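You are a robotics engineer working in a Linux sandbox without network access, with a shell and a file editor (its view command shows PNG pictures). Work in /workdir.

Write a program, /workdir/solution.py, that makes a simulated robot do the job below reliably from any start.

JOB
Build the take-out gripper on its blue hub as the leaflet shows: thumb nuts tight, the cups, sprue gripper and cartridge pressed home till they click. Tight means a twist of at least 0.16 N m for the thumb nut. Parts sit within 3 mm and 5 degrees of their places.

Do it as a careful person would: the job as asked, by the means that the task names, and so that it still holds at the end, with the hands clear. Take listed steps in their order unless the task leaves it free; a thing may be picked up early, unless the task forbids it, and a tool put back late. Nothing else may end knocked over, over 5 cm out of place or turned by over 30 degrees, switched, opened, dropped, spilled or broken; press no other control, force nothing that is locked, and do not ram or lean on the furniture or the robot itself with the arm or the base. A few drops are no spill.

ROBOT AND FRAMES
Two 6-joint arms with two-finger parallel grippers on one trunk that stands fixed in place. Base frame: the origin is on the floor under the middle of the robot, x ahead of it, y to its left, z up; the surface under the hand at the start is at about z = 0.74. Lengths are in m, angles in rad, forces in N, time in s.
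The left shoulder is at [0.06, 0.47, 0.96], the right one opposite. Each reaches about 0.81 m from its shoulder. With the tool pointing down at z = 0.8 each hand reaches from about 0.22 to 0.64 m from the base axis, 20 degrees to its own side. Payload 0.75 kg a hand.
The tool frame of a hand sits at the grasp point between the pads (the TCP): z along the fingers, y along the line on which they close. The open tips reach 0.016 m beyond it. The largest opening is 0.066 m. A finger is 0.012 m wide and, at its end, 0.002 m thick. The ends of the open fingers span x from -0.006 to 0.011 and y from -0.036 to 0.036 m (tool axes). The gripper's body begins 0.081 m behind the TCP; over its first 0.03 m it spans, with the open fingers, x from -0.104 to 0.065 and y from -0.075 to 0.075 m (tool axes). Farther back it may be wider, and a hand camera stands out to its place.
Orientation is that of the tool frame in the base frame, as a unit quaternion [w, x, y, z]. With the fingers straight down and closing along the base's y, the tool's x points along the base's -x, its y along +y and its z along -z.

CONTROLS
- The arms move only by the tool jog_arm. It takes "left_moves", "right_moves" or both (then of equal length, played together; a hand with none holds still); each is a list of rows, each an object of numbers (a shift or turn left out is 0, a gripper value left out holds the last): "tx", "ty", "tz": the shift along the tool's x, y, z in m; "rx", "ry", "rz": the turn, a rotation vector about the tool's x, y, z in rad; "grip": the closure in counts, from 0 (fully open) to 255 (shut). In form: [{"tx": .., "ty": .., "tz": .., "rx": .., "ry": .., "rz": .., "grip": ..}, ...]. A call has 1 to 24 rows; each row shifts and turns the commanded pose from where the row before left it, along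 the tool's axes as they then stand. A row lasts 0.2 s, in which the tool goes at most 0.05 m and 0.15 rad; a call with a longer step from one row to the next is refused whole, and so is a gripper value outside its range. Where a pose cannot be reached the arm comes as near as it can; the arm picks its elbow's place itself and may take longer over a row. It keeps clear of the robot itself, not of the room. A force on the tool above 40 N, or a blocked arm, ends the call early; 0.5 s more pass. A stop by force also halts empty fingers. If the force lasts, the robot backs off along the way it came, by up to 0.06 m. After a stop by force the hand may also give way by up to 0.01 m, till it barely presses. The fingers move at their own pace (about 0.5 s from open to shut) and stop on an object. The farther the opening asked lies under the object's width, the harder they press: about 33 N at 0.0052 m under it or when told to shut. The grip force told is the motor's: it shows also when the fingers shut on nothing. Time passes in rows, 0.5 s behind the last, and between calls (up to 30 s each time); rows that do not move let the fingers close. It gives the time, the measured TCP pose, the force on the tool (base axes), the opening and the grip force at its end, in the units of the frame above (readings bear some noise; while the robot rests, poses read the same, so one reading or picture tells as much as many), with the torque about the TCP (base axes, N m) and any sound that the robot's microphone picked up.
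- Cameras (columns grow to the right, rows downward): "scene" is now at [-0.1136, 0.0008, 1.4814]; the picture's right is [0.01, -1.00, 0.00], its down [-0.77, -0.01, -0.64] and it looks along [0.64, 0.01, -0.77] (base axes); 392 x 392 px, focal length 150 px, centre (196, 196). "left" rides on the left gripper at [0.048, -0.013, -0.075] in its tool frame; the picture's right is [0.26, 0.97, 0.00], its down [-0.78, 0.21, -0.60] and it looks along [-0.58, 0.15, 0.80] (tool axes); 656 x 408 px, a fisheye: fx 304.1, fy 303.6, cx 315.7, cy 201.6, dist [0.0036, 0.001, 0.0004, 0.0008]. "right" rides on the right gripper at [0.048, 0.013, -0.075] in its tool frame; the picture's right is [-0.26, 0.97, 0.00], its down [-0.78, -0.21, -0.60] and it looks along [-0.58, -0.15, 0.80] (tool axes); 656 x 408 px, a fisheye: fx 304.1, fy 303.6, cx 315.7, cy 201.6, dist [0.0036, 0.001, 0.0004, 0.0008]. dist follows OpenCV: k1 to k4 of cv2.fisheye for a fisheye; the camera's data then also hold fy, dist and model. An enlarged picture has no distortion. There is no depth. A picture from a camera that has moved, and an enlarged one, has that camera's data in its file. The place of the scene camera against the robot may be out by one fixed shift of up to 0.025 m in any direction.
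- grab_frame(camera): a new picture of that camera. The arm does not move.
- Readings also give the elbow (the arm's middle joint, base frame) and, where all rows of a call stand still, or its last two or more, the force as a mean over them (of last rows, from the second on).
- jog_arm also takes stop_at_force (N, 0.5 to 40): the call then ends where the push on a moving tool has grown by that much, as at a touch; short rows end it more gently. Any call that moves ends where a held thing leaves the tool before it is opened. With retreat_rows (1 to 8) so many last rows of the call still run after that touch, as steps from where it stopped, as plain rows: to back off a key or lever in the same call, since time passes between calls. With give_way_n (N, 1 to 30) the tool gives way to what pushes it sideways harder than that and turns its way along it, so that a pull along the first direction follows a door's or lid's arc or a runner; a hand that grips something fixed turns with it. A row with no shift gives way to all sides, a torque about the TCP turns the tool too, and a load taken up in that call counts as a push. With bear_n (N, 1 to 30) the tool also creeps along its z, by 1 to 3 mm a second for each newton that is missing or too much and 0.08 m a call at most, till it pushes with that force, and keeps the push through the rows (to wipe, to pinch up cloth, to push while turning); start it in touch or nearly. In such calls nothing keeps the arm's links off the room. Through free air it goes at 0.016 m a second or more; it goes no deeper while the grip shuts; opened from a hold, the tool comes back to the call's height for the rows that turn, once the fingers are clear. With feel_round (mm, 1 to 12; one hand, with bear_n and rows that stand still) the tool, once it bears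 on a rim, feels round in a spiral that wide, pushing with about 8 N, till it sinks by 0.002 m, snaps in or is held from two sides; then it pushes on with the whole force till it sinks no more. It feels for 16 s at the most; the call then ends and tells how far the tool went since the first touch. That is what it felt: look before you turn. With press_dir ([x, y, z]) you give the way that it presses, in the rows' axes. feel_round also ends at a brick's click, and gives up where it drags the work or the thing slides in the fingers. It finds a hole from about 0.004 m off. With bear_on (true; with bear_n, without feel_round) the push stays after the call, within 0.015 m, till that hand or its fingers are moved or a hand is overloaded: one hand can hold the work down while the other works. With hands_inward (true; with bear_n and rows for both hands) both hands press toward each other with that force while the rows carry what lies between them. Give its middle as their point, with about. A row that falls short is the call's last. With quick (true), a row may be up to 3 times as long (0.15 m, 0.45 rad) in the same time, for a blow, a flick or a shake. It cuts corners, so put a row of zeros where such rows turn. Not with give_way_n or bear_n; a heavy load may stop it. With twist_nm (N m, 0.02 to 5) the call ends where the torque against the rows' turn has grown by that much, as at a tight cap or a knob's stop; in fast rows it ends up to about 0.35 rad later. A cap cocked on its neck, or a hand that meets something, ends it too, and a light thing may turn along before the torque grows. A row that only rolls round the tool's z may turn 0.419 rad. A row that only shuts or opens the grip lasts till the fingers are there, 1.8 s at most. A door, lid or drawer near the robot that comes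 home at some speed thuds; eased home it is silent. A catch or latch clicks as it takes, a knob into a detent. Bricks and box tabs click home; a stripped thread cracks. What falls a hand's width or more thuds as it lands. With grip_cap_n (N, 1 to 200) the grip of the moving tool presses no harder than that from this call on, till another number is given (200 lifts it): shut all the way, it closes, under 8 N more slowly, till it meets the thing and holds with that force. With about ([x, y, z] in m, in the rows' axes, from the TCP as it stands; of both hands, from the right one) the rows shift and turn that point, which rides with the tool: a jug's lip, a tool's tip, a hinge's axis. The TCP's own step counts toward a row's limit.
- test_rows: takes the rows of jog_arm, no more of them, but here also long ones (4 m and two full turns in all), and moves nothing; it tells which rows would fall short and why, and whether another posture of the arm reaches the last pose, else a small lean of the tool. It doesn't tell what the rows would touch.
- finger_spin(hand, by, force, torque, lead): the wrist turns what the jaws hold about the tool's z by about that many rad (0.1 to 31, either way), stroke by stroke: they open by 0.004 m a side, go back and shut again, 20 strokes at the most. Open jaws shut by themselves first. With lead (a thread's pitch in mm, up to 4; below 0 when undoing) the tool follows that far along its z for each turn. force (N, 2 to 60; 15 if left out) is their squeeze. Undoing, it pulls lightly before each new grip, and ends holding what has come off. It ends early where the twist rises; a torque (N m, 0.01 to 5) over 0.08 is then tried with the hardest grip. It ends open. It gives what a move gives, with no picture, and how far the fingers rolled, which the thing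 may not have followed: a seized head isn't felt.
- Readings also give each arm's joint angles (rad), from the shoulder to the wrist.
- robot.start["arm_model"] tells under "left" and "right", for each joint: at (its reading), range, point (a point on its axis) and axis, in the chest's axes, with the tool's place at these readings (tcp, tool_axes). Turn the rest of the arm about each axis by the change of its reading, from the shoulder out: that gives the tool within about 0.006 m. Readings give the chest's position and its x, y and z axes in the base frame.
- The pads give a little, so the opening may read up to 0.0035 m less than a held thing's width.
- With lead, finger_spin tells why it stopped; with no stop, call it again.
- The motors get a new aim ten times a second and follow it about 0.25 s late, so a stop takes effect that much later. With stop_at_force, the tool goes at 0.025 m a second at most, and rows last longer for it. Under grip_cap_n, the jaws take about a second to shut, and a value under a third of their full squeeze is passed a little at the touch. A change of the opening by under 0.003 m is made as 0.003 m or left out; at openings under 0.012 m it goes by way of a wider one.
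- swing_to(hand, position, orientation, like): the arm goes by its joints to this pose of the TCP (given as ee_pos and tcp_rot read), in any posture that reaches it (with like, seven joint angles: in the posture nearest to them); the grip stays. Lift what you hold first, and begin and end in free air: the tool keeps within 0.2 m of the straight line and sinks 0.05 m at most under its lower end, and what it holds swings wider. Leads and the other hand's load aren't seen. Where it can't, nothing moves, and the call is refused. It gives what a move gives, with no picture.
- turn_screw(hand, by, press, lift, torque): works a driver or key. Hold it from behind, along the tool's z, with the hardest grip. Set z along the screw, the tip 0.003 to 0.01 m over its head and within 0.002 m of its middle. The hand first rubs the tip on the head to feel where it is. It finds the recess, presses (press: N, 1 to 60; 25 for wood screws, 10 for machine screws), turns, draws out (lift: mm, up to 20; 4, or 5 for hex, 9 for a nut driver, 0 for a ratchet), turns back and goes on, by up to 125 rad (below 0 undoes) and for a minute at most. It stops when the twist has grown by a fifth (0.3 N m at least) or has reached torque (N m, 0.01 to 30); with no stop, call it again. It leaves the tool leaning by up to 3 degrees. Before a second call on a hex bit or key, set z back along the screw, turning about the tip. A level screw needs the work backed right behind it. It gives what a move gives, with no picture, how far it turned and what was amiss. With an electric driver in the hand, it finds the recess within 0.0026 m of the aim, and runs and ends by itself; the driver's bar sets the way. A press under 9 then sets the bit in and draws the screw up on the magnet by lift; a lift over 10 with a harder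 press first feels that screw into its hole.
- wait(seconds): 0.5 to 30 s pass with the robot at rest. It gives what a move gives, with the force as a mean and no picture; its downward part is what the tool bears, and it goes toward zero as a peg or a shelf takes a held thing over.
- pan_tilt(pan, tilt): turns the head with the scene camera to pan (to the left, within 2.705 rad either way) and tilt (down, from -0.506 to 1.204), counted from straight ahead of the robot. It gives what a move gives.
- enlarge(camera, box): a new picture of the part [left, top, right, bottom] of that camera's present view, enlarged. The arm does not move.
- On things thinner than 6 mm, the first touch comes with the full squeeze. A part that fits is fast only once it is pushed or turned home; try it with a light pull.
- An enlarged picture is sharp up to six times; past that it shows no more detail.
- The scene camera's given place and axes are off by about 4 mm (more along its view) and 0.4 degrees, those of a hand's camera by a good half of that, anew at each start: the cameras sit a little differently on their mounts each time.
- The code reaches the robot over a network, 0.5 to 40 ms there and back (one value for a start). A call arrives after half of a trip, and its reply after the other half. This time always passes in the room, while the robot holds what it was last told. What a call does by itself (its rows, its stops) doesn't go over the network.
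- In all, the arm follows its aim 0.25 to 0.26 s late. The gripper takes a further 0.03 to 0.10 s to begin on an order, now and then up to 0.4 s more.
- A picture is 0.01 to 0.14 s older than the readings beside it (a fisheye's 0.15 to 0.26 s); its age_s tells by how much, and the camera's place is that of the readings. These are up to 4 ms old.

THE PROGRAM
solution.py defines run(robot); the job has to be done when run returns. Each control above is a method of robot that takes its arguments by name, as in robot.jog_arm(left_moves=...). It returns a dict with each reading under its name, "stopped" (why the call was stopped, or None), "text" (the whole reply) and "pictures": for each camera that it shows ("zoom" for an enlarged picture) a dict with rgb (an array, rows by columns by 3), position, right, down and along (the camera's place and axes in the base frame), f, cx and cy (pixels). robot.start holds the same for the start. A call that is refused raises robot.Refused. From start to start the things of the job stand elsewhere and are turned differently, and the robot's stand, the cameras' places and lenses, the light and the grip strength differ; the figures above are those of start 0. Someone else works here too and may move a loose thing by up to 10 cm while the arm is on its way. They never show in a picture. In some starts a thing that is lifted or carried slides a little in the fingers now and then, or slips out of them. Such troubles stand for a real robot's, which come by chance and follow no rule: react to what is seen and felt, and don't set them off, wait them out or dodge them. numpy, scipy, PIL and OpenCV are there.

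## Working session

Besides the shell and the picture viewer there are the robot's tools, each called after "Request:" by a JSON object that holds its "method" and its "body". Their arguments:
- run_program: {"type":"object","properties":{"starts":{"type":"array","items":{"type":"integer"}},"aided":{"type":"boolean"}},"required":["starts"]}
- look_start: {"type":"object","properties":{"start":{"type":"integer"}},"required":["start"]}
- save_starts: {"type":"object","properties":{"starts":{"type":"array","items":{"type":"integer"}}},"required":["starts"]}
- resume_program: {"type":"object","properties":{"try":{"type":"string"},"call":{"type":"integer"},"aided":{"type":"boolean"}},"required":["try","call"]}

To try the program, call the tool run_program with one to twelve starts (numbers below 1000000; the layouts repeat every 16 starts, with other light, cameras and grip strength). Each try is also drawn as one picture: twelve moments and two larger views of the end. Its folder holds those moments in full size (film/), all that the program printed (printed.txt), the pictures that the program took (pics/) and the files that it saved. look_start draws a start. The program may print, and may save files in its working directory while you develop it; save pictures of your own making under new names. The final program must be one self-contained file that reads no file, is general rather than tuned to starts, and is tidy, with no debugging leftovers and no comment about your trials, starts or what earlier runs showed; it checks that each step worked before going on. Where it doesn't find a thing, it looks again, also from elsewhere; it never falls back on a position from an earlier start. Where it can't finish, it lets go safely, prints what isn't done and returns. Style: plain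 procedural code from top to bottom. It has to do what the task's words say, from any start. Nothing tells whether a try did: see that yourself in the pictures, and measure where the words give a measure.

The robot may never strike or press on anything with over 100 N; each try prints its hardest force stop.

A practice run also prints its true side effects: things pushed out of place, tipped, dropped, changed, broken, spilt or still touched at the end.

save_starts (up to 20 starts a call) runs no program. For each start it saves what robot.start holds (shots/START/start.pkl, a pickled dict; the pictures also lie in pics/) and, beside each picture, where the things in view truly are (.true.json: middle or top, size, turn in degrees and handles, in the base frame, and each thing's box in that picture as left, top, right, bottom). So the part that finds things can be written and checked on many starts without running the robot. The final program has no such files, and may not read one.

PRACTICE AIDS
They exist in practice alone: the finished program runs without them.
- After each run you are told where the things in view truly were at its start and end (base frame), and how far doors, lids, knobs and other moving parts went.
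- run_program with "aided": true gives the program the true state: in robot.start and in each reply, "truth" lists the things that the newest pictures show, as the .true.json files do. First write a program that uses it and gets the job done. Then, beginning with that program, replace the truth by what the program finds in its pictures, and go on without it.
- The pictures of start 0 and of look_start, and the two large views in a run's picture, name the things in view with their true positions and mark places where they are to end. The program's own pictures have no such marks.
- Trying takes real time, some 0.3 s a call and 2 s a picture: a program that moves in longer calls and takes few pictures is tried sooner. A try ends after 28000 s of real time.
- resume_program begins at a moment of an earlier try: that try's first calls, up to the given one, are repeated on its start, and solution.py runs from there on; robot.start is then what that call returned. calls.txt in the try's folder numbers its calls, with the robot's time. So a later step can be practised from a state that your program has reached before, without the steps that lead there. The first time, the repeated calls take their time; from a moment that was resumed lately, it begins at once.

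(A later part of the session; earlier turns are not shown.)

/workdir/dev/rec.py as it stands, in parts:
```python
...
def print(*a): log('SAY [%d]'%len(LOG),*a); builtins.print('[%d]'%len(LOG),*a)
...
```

Request:
{"method": "run_program", "body": {"starts": [46,47,48,49,50,51,52,53,54,55,58,59], "aided": true}}

```text
start 46: the program ran to its end; ended at 1653 s after 1252 calls; force stops 0; side effects: none; picture: runs/031_start46/film.png
truly, at the start (base frame, m): cup rail middle [0.498, 0.12, 0.771], turned -90.0 degrees; cup rail middle [0.587, 0.087, 0.771], turned -95.0 degrees; thumb nut middle [0.559, 0.194, 0.747], turned -65.0 degrees; suction cup middle [0.515, -0.299, 0.763], turned -73.0 degrees; suction cup middle [0.534, -0.36, 0.763], turned -73.0 degrees; thumb nut middle [0.342, -0.007, 0.747], turned -112.0 degrees; suction cup middle [0.577, -0.28, 0.763], turned -73.0 degrees; suction cup middle [0.595, -0.342, 0.763], turned -73.0 degrees; sprue gripper middle [0.432, -0.208, 0.78], turned -101.0 degrees; vacuum cartridge middle [0.419, -0.275, 0.771], turned -101.0 degrees; filter middle [0.485, 0.565, 0.771], turned -90.0 degrees; filter block middle [0.485, 0.565, 0.749], turned -90.0 degrees; parts block middle [0.425, -0.241, 0.749], turned -101.0 degrees; clogged filter middle [0.615, 0.565, 0.765], turned -90.0 degrees; scrap tray middle [0.525, 0.44, 0.755], turned -90.0 degrees; heater band middle [0.599, 0.855, 0.762], turned -90.0 degrees
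truly, at the end (base frame, m): cup rail middle [0.557, -0.066, 0.837], turned -90.0 degrees; cup rail middle [0.473, -0.066, 0.837], turned -90.0 degrees; thumb nut middle [0.473, -0.065, 0.833], turned -129.0 degrees; suction cup middle [0.473, -0.022, 0.876], turned -43.0 degrees; vacuum cartridge middle [0.607, -0.065, 0.819], turned -151.0 degrees; parts block middle [0.425, -0.242, 0.749], turned -100.0 degrees; filter middle [0.485, 0.565, 0.771], turned -90.0 degrees; scrap tray middle [0.525, 0.44, 0.755], turned -90.0 degrees; filter block middle [0.485, 0.565, 0.749], turned -90.0 degrees; peg board middle [0.552, -0.32, 0.748], turned -73.0 degrees; clogged filter middle [0.615, 0.565, 0.765], turned -90.0 degrees
[1252] The take-out gripper is built.

start 47: the program ran to its end; ended at 1729 s after 1297 calls; force stops 0; side effects: none; picture: runs/031_start47/film.png
truly, at the start (base frame, m): cup rail middle [0.407, 0.139, 0.771], turned -101.0 degrees; cup rail middle [0.584, 0.076, 0.771], turned -58.0 degrees; thumb nut middle [0.475, 0.187, 0.747], turned -112.0 degrees; suction cup middle [0.578, -0.268, 0.763], turned -105.0 degrees; suction cup middle [0.562, -0.33, 0.763], turned -105.0 degrees; thumb nut middle [0.352, 0.001, 0.747], turned -84.0 degrees; suction cup middle [0.64, -0.284, 0.763], turned -105.0 degrees; suction cup middle [0.624, -0.346, 0.763], turned -105.0 degrees; sprue gripper middle [0.418, -0.215, 0.78], turned -54.0 degrees; vacuum cartridge middle [0.458, -0.27, 0.771], turned -54.0 degrees; parts block middle [0.438, -0.242, 0.749], turned -54.0 degrees
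truly, at the end (base frame, m): cup rail middle [0.557, -0.065, 0.837], turned -90.0 degrees; cup rail middle [0.473, -0.065, 0.837], turned -90.0 degrees; thumb nut middle [0.473, -0.065, 0.833], turned 171.0 degrees; suction cup middle [0.557, -0.108, 0.876], turned -85.0 degrees; suction cup middle [0.473, -0.109, 0.876], turned -84.0 degrees; thumb nut middle [0.557, -0.065, 0.833], turned -93.0 degrees; suction cup middle [0.557, -0.021, 0.876], turned -56.0 degrees; suction cup middle [0.473, -0.022, 0.876], turned -65.0 degrees; sprue gripper middle [0.515, -0.065, 0.828], turned -90.0 degrees; vacuum cartridge middle [0.607, -0.065, 0.819], turned 16.0 degrees; parts block middle [0.438, -0.242, 0.749], turned -54.0 degrees; filter middle [0.485, 0.565, 0.771], turned -90.0 degrees; scrap tray middle [0.525, 0.44, 0.755], turned -90.0 degrees; filter block middle [0.485, 0.565, 0.749], turned -90.0 degrees; peg board middle [0.6, -0.31, 0.748], turned -105.0 degrees
[633] Trying again: the thumb nut has to be taken another way.
[652] Trying again: the thumb nut has to be taken another way.
[668] Trying again: the thumb nut has to be taken another way.
[1297] The take-out gripper is built.

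start 48: the program ran to its end; ended at 1814 s after 1351 calls; force stops 0; side effects: none; picture: runs/031_start48/film.png
truly, at the start (base frame, m): cup rail middle [0.547, 0.144, 0.771], turned -85.0 degrees; cup rail middle [0.592, 0.13, 0.771], turned -87.0 degrees; thumb nut middle [0.424, 0.143, 0.747], turned -73.0 degrees; suction cup middle [0.513, -0.211, 0.763], turned -86.0 degrees; suction cup middle [0.518, -0.275, 0.763], turned -86.0 degrees; thumb nut middle [0.487, 0.082, 0.747], turned -64.0 degrees; suction cup middle [0.577, -0.207, 0.763], turned -86.0 degrees; suction cup middle [0.581, -0.271, 0.763], turned -86.0 degrees; sprue gripper middle [0.375, -0.142, 0.78], turned -89.0 degrees; vacuum cartridge middle [0.376, -0.21, 0.771], turned -89.0 degrees; parts block middle [0.376, -0.176, 0.749], turned -89.0 degrees; gripper leaflet middle [0.738, 0.037, 0.873], turned -92.0 degrees
truly, at the end (base frame, m): cup rail middle [0.557, -0.065, 0.837], turned -90.0 degrees; cup rail middle [0.473, -0.065, 0.837], turned -90.0 degrees; thumb nut middle [0.557, -0.065, 0.833], turned -118.0 degrees; suction cup middle [0.557, -0.109, 0.876], turned -76.0 degrees; suction cup middle [0.473, -0.109, 0.876], turned -66.0 degrees; thumb nut middle [0.473, -0.065, 0.833], turned -91.0 degrees; suction cup middle [0.557, -0.022, 0.876], turned -106.0 degrees; suction cup middle [0.473, -0.022, 0.876], turned -57.0 degrees; sprue gripper middle [0.515, -0.065, 0.828], turned -90.0 degrees; vacuum cartridge middle [0.607, -0.065, 0.819], turned -150.0 degrees; parts block middle [0.376, -0.176, 0.749], turned -88.0 degrees; scrap tray middle [0.525, 0.44, 0.755], turned -90.0 degrees; filter block middle [0.485, 0.565, 0.749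], turned -90.0 degrees; peg board middle [0.544, -0.241, 0.748], turned -87.0 degrees; clogged filter middle [0.615, 0.565, 0.765], turned -90.0 degrees
[316] Trying again: the left hand was stopped: stopped in row 7 (left hand): the held thing left the tool; the commanded pose is now the measured one.
[345] Trying again: the thumb nut is not where it was.
[1351] The take-out gripper is built.

start 49: the program ran to its end; ended at 1735 s after 1307 calls; force stops 0; side effects: none; picture: runs/031_start49/film.png
truly, at the start (base frame, m): cup rail middle [0.408, 0.115, 0.771], turned -93.0 degrees; cup rail middle [0.574, 0.17, 0.771], turned -60.0 degrees; thumb nut middle [0.459, 0.183, 0.747], turned -91.0 degrees; suction cup middle [0.498, -0.185, 0.763], turned -86.0 degrees; suction cup middle [0.503, -0.249, 0.763], turned -86.0 degrees; thumb nut middle [0.486, 0.082, 0.747], turned -71.0 degrees; suction cup middle [0.562, -0.18, 0.763], turned -86.0 degrees; suction cup middle [0.567, -0.244, 0.763], turned -86.0 degrees; sprue gripper middle [0.345, -0.186, 0.78], turned -72.0 degrees; vacuum cartridge middle [0.365, -0.251, 0.771], turned -72.0 degrees; parts block middle [0.355, -0.219, 0.749], turned -72.0 degrees; peg board middle [0.532, -0.215, 0.748], turned -86.0 degrees
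truly, at the end (base frame, m): cup rail middle [0.557, -0.065, 0.837], turned -90.0 degrees; cup rail middle [0.473, -0.065, 0.837], turned -90.0 degrees; thumb nut middle [0.557, -0.065, 0.833], turned -123.0 degrees; suction cup middle [0.473, -0.108, 0.876], turned -136.0 degrees; suction cup middle [0.473, -0.021, 0.876], turned -66.0 degrees; thumb nut middle [0.473, -0.065, 0.833], turned -92.0 degrees; suction cup middle [0.557, -0.021, 0.876], turned -106.0 degrees; suction cup middle [0.557, -0.108, 0.876], turned -76.0 degrees; sprue gripper middle [0.515, -0.065, 0.828], turned -90.0 degrees; vacuum cartridge middle [0.607, -0.065, 0.819], turned -14.0 degrees; parts block middle [0.355, -0.219, 0.749], turned -73.0 degrees; scrap tray middle [0.525, 0.44, 0.755], turned -90.0 degrees; filter block middle [0.485, 0.565, 0.749], turned -90.0 degrees; peg board middle [0.53, -0.215, 0.748], turned -86.0 degrees; clogged filter middle [0.615, 0.565, 0.765], turned -90.0 degrees
[688] Trying again: the thumb nut is not where it was.
[1307] The take-out gripper is built.

start 50: the program ran to its end; ended at 1701 s after 1241 calls; force stops 0; side effects: none; picture: runs/031_start50/film.png
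truly, at the start (base frame, m): cup rail middle [0.527, 0.109, 0.771], turned -92.0 degrees; cup rail middle [0.574, 0.119, 0.771], turned -96.0 degrees; thumb nut middle [0.563, 0.216, 0.747], turned -123.0 degrees; suction cup middle [0.529, -0.275, 0.763], turned -89.0 degrees; suction cup middle [0.53, -0.339, 0.763], turned -89.0 degrees; thumb nut middle [0.35, 0.025, 0.747], turned -60.0 degrees; suction cup middle [0.593, -0.275, 0.763], turned -89.0 degrees; suction cup middle [0.593, -0.339, 0.763], turned -89.0 degrees; sprue gripper middle [0.391, -0.199, 0.78], turned -77.0 degrees; vacuum cartridge middle [0.407, -0.265, 0.771], turned -77.0 degrees; parts block middle [0.399, -0.232, 0.749], turned -77.0 degrees; peg board middle [0.561, -0.307, 0.748], turned -89.0 degrees
truly, at the end (base frame, m): cup rail middle [0.557, -0.065, 0.837], turned 90.0 degrees; cup rail middle [0.473, -0.065, 0.837], turned -90.0 degrees; thumb nut middle [0.473, -0.065, 0.833], turned -171.0 degrees; suction cup middle [0.473, -0.021, 0.876], turned -59.0 degrees; thumb nut middle [0.557, -0.065, 0.833], turned -99.0 degrees; suction cup middle [0.557, -0.022, 0.876], turned -100.0 degrees; suction cup middle [0.473, -0.108, 0.876], turned -61.0 degrees; sprue gripper middle [0.515, -0.065, 0.828], turned -90.0 degrees; vacuum cartridge middle [0.607, -0.065, 0.819], turned -127.0 degrees; parts block middle [0.397, -0.233, 0.749], turned -77.0 degrees; filter middle [0.485, 0.565, 0.771], turned -90.0 degrees; scrap tray middle [0.525, 0.44, 0.755], turned -90.0 degrees; filter block middle [0.485, 0.565, 0.749], turned -90.0 degrees; peg board middle [0.56, -0.31, 0.748], turned -89.0 degrees
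[1241] The take-out gripper is built.

start 51: the program ran to its end; ended at 1746 s after 1292 calls; force stops 0; side effects: none; picture: runs/031_start51/film.png
truly, at the start (base frame, m): cup rail middle [0.539, 0.147, 0.771], turned -100.0 degrees; cup rail middle [0.591, 0.136, 0.771], turned -96.0 degrees; thumb nut middle [0.383, 0.169, 0.747], turned -113.0 degrees; suction cup middle [0.588, -0.274, 0.763], turned -66.0 degrees; suction cup middle [0.614, -0.332, 0.763], turned -66.0 degrees; thumb nut middle [0.399, -0.003, 0.747], turned -121.0 degrees; suction cup middle [0.646, -0.248, 0.763], turned -66.0 degrees; suction cup middle [0.672, -0.306, 0.763], turned -66.0 degrees; sprue gripper middle [0.424, -0.145, 0.78], turned -74.0 degrees; vacuum cartridge middle [0.443, -0.211, 0.771], turned -74.0 degrees; parts block middle [0.434, -0.178, 0.749], turned -74.0 degrees; peg board middle [0.63, -0.29, 0.748], turned -66.0 degrees
truly, at the end (base frame, m): cup rail middle [0.557, -0.065, 0.837], turned -90.0 degrees; cup rail middle [0.473, -0.066, 0.837], turned -90.0 degrees; thumb nut middle [0.473, -0.065, 0.833], turned -165.0 degrees; suction cup middle [0.557, -0.108, 0.876], turned -57.0 degrees; suction cup middle [0.473, -0.022, 0.876], turned -27.0 degrees; thumb nut middle [0.557, -0.065, 0.833], turned -114.0 degrees; suction cup middle [0.557, -0.021, 0.876], turned -46.0 degrees; suction cup middle [0.473, -0.109, 0.876], turned -35.0 degrees; sprue gripper middle [0.515, -0.065, 0.828], turned -90.0 degrees; vacuum cartridge middle [0.607, -0.065, 0.819], turned -19.0 degrees; filter middle [0.485, 0.565, 0.771], turned -90.0 degrees; scrap tray middle [0.525, 0.44, 0.755], turned -90.0 degrees; parts block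 middle [0.433, -0.179, 0.749], turned -74.0 degrees; filter block middle [0.485, 0.565, 0.749], turned -90.0 degrees
[1292] The take-out gripper is built.

start 52: the program ran to its end; ended at 1842 s after 1355 calls; force stops 0; side effects: none; picture: runs/031_start52/film.png
truly, at the start (base frame, m): cup rail middle [0.504, 0.171, 0.771], turned -85.0 degrees; cup rail middle [0.65, 0.051, 0.771], turned -81.0 degrees; thumb nut middle [0.581, 0.197, 0.747], turned -119.0 degrees; suction cup middle [0.498, -0.277, 0.763], turned -63.0 degrees; suction cup middle [0.527, -0.334, 0.763], turned -63.0 degrees; thumb nut middle [0.441, 0.133, 0.747], turned -128.0 degrees; suction cup middle [0.555, -0.247, 0.763], turned -63.0 degrees; suction cup middle [0.584, -0.305, 0.763], turned -63.0 degrees; sprue gripper middle [0.378, -0.165, 0.78], turned -106.0 degrees; vacuum cartridge middle [0.359, -0.23, 0.771], turned -106.0 degrees; parts block middle [0.368, -0.198, 0.749], turned -106.0 degrees; peg board middle [0.541, -0.291, 0.748], turned -63.0 degrees
truly, at the end (base frame, m): cup rail middle [0.557, -0.064, 0.837], turned -90.0 degrees; cup rail middle [0.473, -0.064, 0.837], turned -90.0 degrees; thumb nut middle [0.557, -0.065, 0.833], turned -158.0 degrees; suction cup middle [0.557, -0.108, 0.876], turned -54.0 degrees; suction cup middle [0.473, -0.108, 0.876], turned -41.0 degrees; thumb nut middle [0.473, -0.065, 0.833], turned -178.0 degrees; suction cup middle [0.473, -0.021, 0.876], turned -31.0 degrees; suction cup middle [0.557, -0.021, 0.876], turned -3.0 degrees; sprue gripper middle [0.515, -0.065, 0.828], turned -90.0 degrees; vacuum cartridge middle [0.607, -0.065, 0.819], turned -43.0 degrees; parts block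 middle [0.367, -0.2, 0.749], turned -106.0 degrees; filter middle [0.485, 0.565, 0.771], turned -90.0 degrees; scrap tray middle [0.525, 0.44, 0.755], turned -90.0 degrees; filter block middle [0.485, 0.565, 0.749], turned -90.0 degrees; peg board middle [0.54, -0.294, 0.748], turned -63.0 degrees
[753] Trying again: the thumb nut is not where it was.
[1355] The take-out gripper is built.

start 53: the program ran to its end; ended at 1688 s after 1252 calls; force stops 0; side effects: none; picture: runs/031_start53/film.png
truly, at the start (base frame, m): cup rail middle [0.522, 0.172, 0.771], turned -102.0 degrees; cup rail middle [0.612, 0.065, 0.771], turned -78.0 degrees; thumb nut middle [0.374, 0.056, 0.747], turned -102.0 degrees; suction cup middle [0.51, -0.218, 0.763], turned -113.0 degrees; suction cup middle [0.485, -0.277, 0.763], turned -113.0 degrees; thumb nut middle [0.476, 0.037, 0.747], turned -105.0 degrees; suction cup middle [0.569, -0.243, 0.763], turned -113.0 degrees; suction cup middle [0.544, -0.302, 0.763], turned -113.0 degrees; sprue gripper middle [0.344, -0.224, 0.78], turned -72.0 degrees; vacuum cartridge middle [0.365, -0.288, 0.771], turned -72.0 degrees; parts block middle [0.355, -0.256, 0.749], turned -72.0 degrees; peg board middle [0.527, -0.26, 0.748], turned -113.0 degrees
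truly, at the end (base frame, m): cup rail middle [0.557, -0.065, 0.837], turned -90.0 degrees; cup rail middle [0.473, -0.066, 0.837], turned -90.0 degrees; thumb nut middle [0.557, -0.065, 0.833], turned -108.0 degrees; suction cup middle [0.473, -0.022, 0.876], turned -104.0 degrees; suction cup middle [0.557, -0.109, 0.876], turned -103.0 degrees; thumb nut middle [0.473, -0.065, 0.833], turned -93.0 degrees; suction cup middle [0.557, -0.022, 0.876], turned -61.0 degrees; suction cup middle [0.473, -0.109, 0.876], turned -92.0 degrees; sprue gripper middle [0.515, -0.065, 0.828], turned -90.0 degrees; vacuum cartridge middle [0.607, -0.065, 0.819], turned 3.0 degrees; parts block middle [0.353, -0.258, 0.749], turned -72.0 degrees; filter middle [0.485, 0.565, 0.771], turned -90.0 degrees; scrap tray middle [0.525, 0.44, 0.755], turned -90.0 degrees; filter block middle [0.485, 0.565, 0.749], turned -90.0 degrees; peg board middle [0.526, -0.262, 0.748], turned -113.0 degrees; clogged filter middle [0.615, 0.565, 0.765], turned -90.0 degrees
[1252] The take-out gripper is built.

start 54: the program ran to its end; ended at 854 s after 413 calls; force stops 0; side effects: none; picture: runs/031_start54/film.png
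truly, at the start (base frame, m): cup rail middle [0.503, 0.13, 0.771], turned -92.0 degrees; cup rail middle [0.668, 0.081, 0.771], turned -118.0 degrees; thumb nut middle [0.344, 0.132, 0.747], turned -102.0 degrees; suction cup middle [0.547, -0.226, 0.763], turned -90.0 degrees; suction cup middle [0.547, -0.29, 0.763], turned -90.0 degrees; thumb nut middle [0.443, 0.088, 0.747], turned -80.0 degrees; suction cup middle [0.611, -0.226, 0.763], turned -90.0 degrees; suction cup middle [0.611, -0.29, 0.763], turned -90.0 degrees; sprue gripper middle [0.346, -0.192, 0.78], turned -107.0 degrees; vacuum cartridge middle [0.326, -0.257, 0.771], turned -107.0 degrees; parts block middle [0.336, -0.225, 0.749], turned -107.0 degrees
truly, at the end (base frame, m): cup rail middle [0.433, 0.15, 0.761], turned -137.0 degrees; cup rail middle [0.557, -0.065, 0.837], turned -90.0 degrees; thumb nut middle [0.344, 0.132, 0.747], turned -102.0 degrees; suction cup middle [0.547, -0.226, 0.763], turned -90.0 degrees; suction cup middle [0.547, -0.29, 0.763], turned -90.0 degrees; thumb nut middle [0.4, 0.131, 0.75], turned -119.0 degrees; suction cup middle [0.611, -0.226, 0.763], turned -90.0 degrees; suction cup middle [0.611, -0.29, 0.763], turned -90.0 degrees; sprue gripper middle [0.346, -0.192, 0.78], turned -107.0 degrees; vacuum cartridge middle [0.326, -0.257, 0.771], turned -107.0 degrees; parts block middle [0.336, -0.225, 0.749], turned -107.0 degrees; filter middle [0.485, 0.565, 0.771], turned -90.0 degrees; scrap tray middle [0.525, 0.44, 0.755], turned -90.0 degrees; filter block middle [0.485, 0.565, 0.749], turned -90.0 degrees; peg board middle [0.579, -0.258, 0.748], turned -90.0 degrees
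[121] Trying again: the left hand was stopped: stopped in row 6 (left hand): the held thing left the tool; the commanded pose is now the measured one.
[250] Trying again: there is no way to take a cup rail.
[269] Trying again: there is no way to take a cup rail.
[279] Trying again: there is no way to take a cup rail.
[288] Trying again: there is no way to take a cup rail.
[296] Trying again: there is no way to take a cup rail.
[304] Trying again: there is no way to take a cup rail.
[322] Trying again: there is no way to take a cup rail.
[332] Trying again: there is no way to take a cup rail.
[341] Trying again: there is no way to take a cup rail.
[349] Trying again: there is no way to take a cup rail.
[357] Trying again: there is no way to take a cup rail.
[375] Trying again: there is no way to take a cup rail.
[385] Trying again: there is no way to take a cup rail.
[394] Trying again: there is no way to take a cup rail.
[402] Trying again: there is no way to take a cup rail.
[410] Trying again: there is no way to take a cup rail.
[413] Stopped: the cup rail could not be fitted. Not done: cup rail, thumb nut, thumb nut, suction cup, suction cup, suction cup, suction cup, sprue gripper, vacuum cartridge.

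start 55: the program ran to its end; ended at 826 s after 450 calls; force stops 0; side effects: none; picture: runs/031_start55/film.png
truly, at the start (base frame, m): cup rail middle [0.537, 0.129, 0.771], turned -105.0 degrees; cup rail middle [0.657, 0.116, 0.771], turned -101.0 degrees; thumb nut middle [0.412, 0.097, 0.747], turned -62.0 degrees; suction cup middle [0.504, -0.291, 0.763], turned -70.0 degrees; suction cup middle [0.526, -0.352, 0.763], turned -70.0 degrees; suction cup middle [0.565, -0.27, 0.763], turned -70.0 degrees; suction cup middle [0.586, -0.33, 0.763], turned -70.0 degrees; sprue gripper middle [0.402, -0.226, 0.78], turned -107.0 degrees; vacuum cartridge middle [0.383, -0.291, 0.771], turned -107.0 degrees; filter middle [0.485, 0.565, 0.771], turned -90.0 degrees; filter block middle [0.485, 0.565, 0.749], turned -90.0 degrees; clogged filter middle [0.615, 0.565, 0.765], turned -90.0 degrees; scrap tray middle [0.525, 0.44, 0.755], turned -90.0 degrees; parts block middle [0.392, -0.258, 0.749], turned -107.0 degrees; heater band middle [0.599, 0.855, 0.762], turned -90.0 degrees
truly, at the end (base frame, m): cup rail middle [0.423, 0.017, 0.756], turned -70.0 degrees; cup rail middle [0.557, -0.066, 0.837], turned -90.0 degrees; thumb nut middle [0.412, 0.097, 0.747], turned -62.0 degrees; suction cup middle [0.504, -0.291, 0.763], turned -70.0 degrees; suction cup middle [0.526, -0.352, 0.763], turned -70.0 degrees; thumb nut middle [0.546, 0.032, 0.747], turned -102.0 degrees; suction cup middle [0.565, -0.27, 0.763], turned -70.0 degrees; suction cup middle [0.586, -0.33, 0.763], turned -70.0 degrees; sprue gripper middle [0.402, -0.226, 0.78], turned -107.0 degrees; vacuum cartridge middle [0.383, -0.291, 0.771], turned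 -107.0 degrees; parts block middle [0.392, -0.258, 0.749], turned -107.0 degrees; filter middle [0.485, 0.565, 0.771], turned -90.0 degrees; scrap tray middle [0.525, 0.44, 0.755], turned -90.0 degrees; filter block middle [0.485, 0.565, 0.749], turned -90.0 degrees; peg board middle [0.545, -0.311, 0.748], turned -70.0 degrees; clogged filter middle [0.615, 0.565, 0.765], turned -90.0 degrees
[163] Trying again: the right hand was stopped: stopped in row 9 (right hand): the held thing left the tool; the commanded pose is now the measured one.
[287] Trying again: there is no way to take a cup rail.
[306] Trying again: there is no way to take a cup rail.
[316] Trying again: there is no way to take a cup rail.
[325] Trying again: there is no way to take a cup rail.
[333] Trying again: there is no way to take a cup rail.
[341] Trying again: there is no way to take a cup rail.
[359] Trying again: there is no way to take a cup rail.
[369] Trying again: there is no way to take a cup rail.
[378] Trying again: there is no way to take a cup rail.
[386] Trying again: there is no way to take a cup rail.
[394] Trying again: there is no way to take a cup rail.
[412] Trying again: there is no way to take a cup rail.
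[422] Trying again: there is no way to take a cup rail.
[431] Trying again: there is no way to take a cup rail.
[439] Trying again: there is no way to take a cup rail.
[447] Trying again: there is no way to take a cup rail.
[450] Stopped: the cup rail could not be fitted. Not done: cup rail, thumb nut, thumb nut, suction cup, suction cup, suction cup, suction cup, sprue gripper, vacuum cartridge.

start 58: the program ran to its end; ended at 1737 s after 1309 calls; force stops 0; side effects: none; picture: runs/031_start58/film.png
truly, at the start (base frame, m): cup rail middle [0.519, 0.17, 0.771], turned -104.0 degrees; cup rail middle [0.638, 0.063, 0.771], turned -117.0 degrees; thumb nut middle [0.391, 0.087, 0.747], turned -90.0 degrees; suction cup middle [0.506, -0.303, 0.763], turned -53.0 degrees; suction cup middle [0.544, -0.355, 0.763], turned -53.0 degrees; thumb nut middle [0.495, 0.058, 0.747], turned -125.0 degrees; suction cup middle [0.557, -0.265, 0.763], turned -53.0 degrees; suction cup middle [0.595, -0.316, 0.763], turned -53.0 degrees; sprue gripper middle [0.344, -0.195, 0.78], turned -61.0 degrees; vacuum cartridge middle [0.377, -0.255, 0.771], turned -61.0 degrees; parts block middle [0.36, -0.225, 0.749], turned -61.0 degrees; peg board middle [0.55, -0.31, 0.748], turned -53.0 degrees
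truly, at the end (base frame, m): cup rail middle [0.557, -0.065, 0.837], turned -90.0 degrees; cup rail middle [0.473, -0.064, 0.837], turned -90.0 degrees; thumb nut middle [0.557, -0.065, 0.833], turned -97.0 degrees; suction cup middle [0.557, -0.109, 0.876], turned -34.0 degrees; suction cup middle [0.473, -0.108, 0.876], turned -19.0 degrees; thumb nut middle [0.473, -0.065, 0.833], turned 170.0 degrees; suction cup middle [0.473, -0.021, 0.876], turned -23.0 degrees; suction cup middle [0.557, -0.022, 0.876], turned -63.0 degrees; sprue gripper middle [0.515, -0.065, 0.828], turned -90.0 degrees; vacuum cartridge middle [0.607, -0.065, 0.819], turned -107.0 degrees; parts block middle [0.359, -0.226, 0.749], turned -62.0 degrees; filter middle [0.485, 0.565, 0.771], turned -90.0 degrees; scrap tray middle [0.525, 0.44, 0.755], turned -90.0 degrees; filter block middle [0.485, 0.565, 0.749], turned -90.0 degrees; peg board middle [0.547, -0.309, 0.748], turned -52.0 degrees; clogged filter middle [0.615, 0.565, 0.765], turned -90.0 degrees
[207] Trying again: the cup rail has to be taken another way.
[645] Trying again: the thumb nut is not where it was.
[1309] The take-out gripper is built.

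start 59: the program ran to its end; ended at 1644 s after 1234 calls; force stops 0; side effects: none; picture: runs/031_start59/film.png
truly, at the start (base frame, m): cup rail middle [0.51, 0.091, 0.771], turned -84.0 degrees; cup rail middle [0.616, 0.019, 0.771], turned -90.0 degrees; thumb nut middle [0.338, 0.078, 0.747], turned -66.0 degrees; suction cup middle [0.47, -0.197, 0.763], turned -85.0 degrees; suction cup middle [0.476, -0.261, 0.763], turned -85.0 degrees; thumb nut middle [0.45, 0.098, 0.747], turned -123.0 degrees; suction cup middle [0.533, -0.191, 0.763], turned -85.0 degrees; suction cup middle [0.539, -0.255, 0.763], turned -85.0 degrees; sprue gripper middle [0.341, -0.208, 0.78], turned -88.0 degrees; vacuum cartridge middle [0.343, -0.276, 0.771], turned -88.0 degrees; parts block middle [0.342, -0.242, 0.749], turned -88.0 degrees; peg board middle [0.504, -0.226, 0.748], turned -85.0 degrees
truly, at the end (base frame, m): cup rail middle [0.557, -0.065, 0.837], turned -90.0 degrees; cup rail middle [0.473, -0.065, 0.837], turned -90.0 degrees; thumb nut middle [0.557, -0.065, 0.833], turned -72.0 degrees; suction cup middle [0.473, -0.022, 0.876], turned -76.0 degrees; suction cup middle [0.473, -0.109, 0.876], turned -75.0 degrees; thumb nut middle [0.473, -0.065, 0.833], turned -157.0 degrees; suction cup middle [0.557, -0.022, 0.876], turned -24.0 degrees; sprue gripper middle [0.515, -0.065, 0.828], turned -90.0 degrees; vacuum cartridge middle [0.607, -0.065, 0.819], turned -17.0 degrees; parts block middle [0.341, -0.244, 0.749], turned -88.0 degrees; scrap tray middle [0.525, 0.44, 0.755], turned -90.0 degrees; filter block middle [0.485, 0.565, 0.749], turned -90.0 degrees; peg board middle [0.504, -0.228, 0.748], turned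 -85.0 degrees; clogged filter middle [0.615, 0.565, 0.765], turned -90.0 degrees
[1234] The take-out gripper is built.
```

```bash
cd /workdir; cp -r src src_031; for s in 54 55; do grep -v -e glide -e free -e sunk runs/031_start$s/dbg.txt | cut -c1-190 | sed -n '/left the tool/,$p' | grep -v -e ' seat ' -e 'grip cup' | head -36; echo; done; ls runs/031_start54/film
```

```text
   [119] jog_arm stopped: stopped in row 6 (left hand): the held thing left the tool; the commanded pose is now the measured one
SAY [121] Trying again: the left hand was stopped: stopped in row 6 (left hand): the held thing left the tool; the commanded pose is now the measured one.
  lost cup rail 0.14 [-10.17 190.78  -0.64   0.     0.   171.5 ]
  lost thumb nut 0.54 [-69.28 151.01   0.     0.     0.    -0.  ]
  [140] survey 12
plan cup rail [(-997.0, True), (2.3, False), (-1000.0, False)] left m2.3 y44 t45>45 h-49>-80 start [0.15 0.15] goal [-0.16  0.1   0.  ]
  [146] locate cup rail 0.94 [ 0.96  0.37 -0.14  0.    0.    0.47]
  [150] locate cup rail 0.91 [-0.28  0.25 -0.31  0.    0.    0.09]
closed 0.0134 32.3 [-0.15  0.2  -0.64] [0.07 0.16 2.09]
lifted 0.0134 33.3 [ 2.94 -1.16 -3.72]
down [-0.01 -0.58 -0.35  0.    0.03  0.03] [-2.2  3.8  4. ]
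  found cup rail 0.58 [-175.08  103.61   18.      0.      0.    119.01]
  found thumb nut 0.87 [-117.07  152.96   -0.      0.      0.     -0.  ]
  [185] survey 14
plan cup rail [(2.5, True), (4.9, True)] right m1.9 y0 t27>27 h29>90 start [-0.18  0.1 ] goal [0.04 0.   0.07]
  [191] locate cup rail 0.96 [  3.37   9.09 -17.89   0.01   0.16   0.8 ]
  [195] locate cup rail 0.88 [-0.3  -0.6   0.42 -0.    0.    0.05]
closed 0.0196 33.1 [0.09 0.53 0.22] [ 1.16  2.8  -0.02]
lifted 0.0196 32.7 [-0.08  0.47 -3.93]
  hover [-0.4  -0.71  5.01] [-0.19  0.08  0.03]
  tried cup rail [0. 0. 0.] landed [-1.07 -0.83 -5.92] True
  rail [-0.26 -0.3   0.01 -0.2  -0.03  0.06] [-2.8 -3.2  2.5]
CHECKPOINT 1 231 None real 531 cpu 113
  lost cup rail 0.08 [-160.78  107.92   -0.      0.      0.    -59.76]
  lost thumb nut 0.65 [-117.02  153.05   -0.      0.      0.     -0.  ]
  found thumb nut 0.70 [-125.15  183.69    0.      0.      0.     -0.  ]
  [244] survey 13
  found cup rail 0.88 [97.14 27.37 -0.    0.    0.   64.48]
  [250] survey 14
plan cup rail [(-997.0, True), (-1000.0, False), (-1000.0, False)] none
SAY [250] Trying again: there is no way to take a cup rail.
  lost thumb nut 0.73 [-125.43  183.57    0.      0.      0.      0.  ]
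  lost cup rail 0.43 [95.96 23.71 -0.    0.    0.   65.2 ]
  found thumb nut 0.72 [-124.64  183.8    -0.      0.      0.     -0.  ]
  [263] survey 13
  found cup rail 0.70 [101.29  25.38   0.     0.     0.    63.9 ]

   [161] jog_arm stopped: stopped in row 9 (right hand): the held thing left the tool; the commanded pose is now the measured one
SAY [163] Trying again: the right hand was stopped: stopped in row 9 (right hand): the held thing left the tool; the commanded pose is now the measured one.
  lost cup rail 0.01 [43.06  0.   66.    0.    0.    0.06]
  [182] survey 13
plan cup rail [(-997.0, True), (3.0, False), (-1000.0, False)] left m5.2 y44 t27>27 h-31>-0 start [0.14 0.18] goal [-0.17  0.1   0.  ]
  [188] locate cup rail 0.95 [ 1.09  0.43 -1.78  0.    0.    0.47]
  [192] locate cup rail 0.91 [-0.07 -0.26  0.29  0.    0.   -0.01]
closed 0.0133 33.6 [0.47 0.3  0.5 ] [ 8.91 -4.54 -0.42]
lifted 0.0133 33.2 [-8.44  4.39 -0.71]
down [ 0.18  1.11 -0.66  0.01 -0.02  0.12] [-1.6  1.3  3.6]
  [227] survey 13
plan cup rail [(5.0, True)] right m2.0 y0 t30>30 h110>90 start [-0.17  0.1 ] goal [0.04 0.   0.07]
  [233] locate cup rail 0.88 [-0.04 -0.   -1.26  0.    0.   -0.5 ]
  [237] locate cup rail 0.79 [-0.06 -0.61  0.32  0.    0.    0.05]
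closed 0.0195 33.3 [-0.22  0.21 -0.33] [1.85 2.01 0.12]
lifted 0.0195 33.5 [ 1.34  1.92 -3.46]
  hover [ 1.01 -0.23  8.23] [-0.16 -0.32 -0.02]
  tried cup rail [0. 0. 0.] landed [-0.7  -0.39 -3.23] True
  rail [-0.12 -0.55  0.13 -0.08 -0.14 -0.15] [-2.7 -1.2  4.2]
CHECKPOINT 1 268 None real 508 cpu 88
  [281] survey 13
  found cup rail 0.70 [-122.3    71.17    9.97  -15.48   89.04   15.48]
  [287] survey 14
plan cup rail [(-991.0, False), (-1000.0, False), (-1000.0, False)] none
SAY [287] Trying again: there is no way to take a cup rail.
  lost cup rail 0.38 [-121.61   70.8     9.97  -15.6    89.02   15.6 ]
  [300] survey 13
  found cup rail 0.65 [-122.49   71.74    9.97  -15.46   89.04   15.46]
  [306] survey 14
plan cup rail [(-991.0, False), (-1000.0, False), (-1000.0, False)] none
SAY [306] Trying again: there is no way to take a cup rail.
  [316] survey 14
plan cup rail [(-991.0, False), (-1000.0, False), (-1000.0, False)] none
SAY [316] Trying again: there is no way to take a cup rail.
  [325] survey 14
plan cup rail [(-991.0, False), (-1000.0, False), (-1000.0, False)] none

00_0s.png
01_35s.png
02_63s.png
03_101s.png
04_150s.png
05_198s.png
06_299s.png
07_355s.png
08_489s.png
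09_684s.png
10_760s.png
11_854s.png
```

```bash
cd /workdir && python3 - <<'E'
import pickle,glob,cv2,numpy as np
ims=[]
for s in (54,55):
    fs=sorted(glob.glob(f'runs/031_start{s}/d*_survey.jpg'))
    f=[x for x in fs if cv2.imread(x).shape[1]>700]
    im=cv2.imread([x for x in f if int(x.split('/')[-1][1:5])>(240 if s==54 else 280)][0]); print(im.shape)
    ims.append(cv2.resize(im[120:480,330:730],(800,720),interpolation=cv2.INTER_CUBIC))
cv2.imwrite('/tmp/a.png',np.hstack(ims))
E
```

```text
(603, 1332, 3)
(584, 1284, 3)
```

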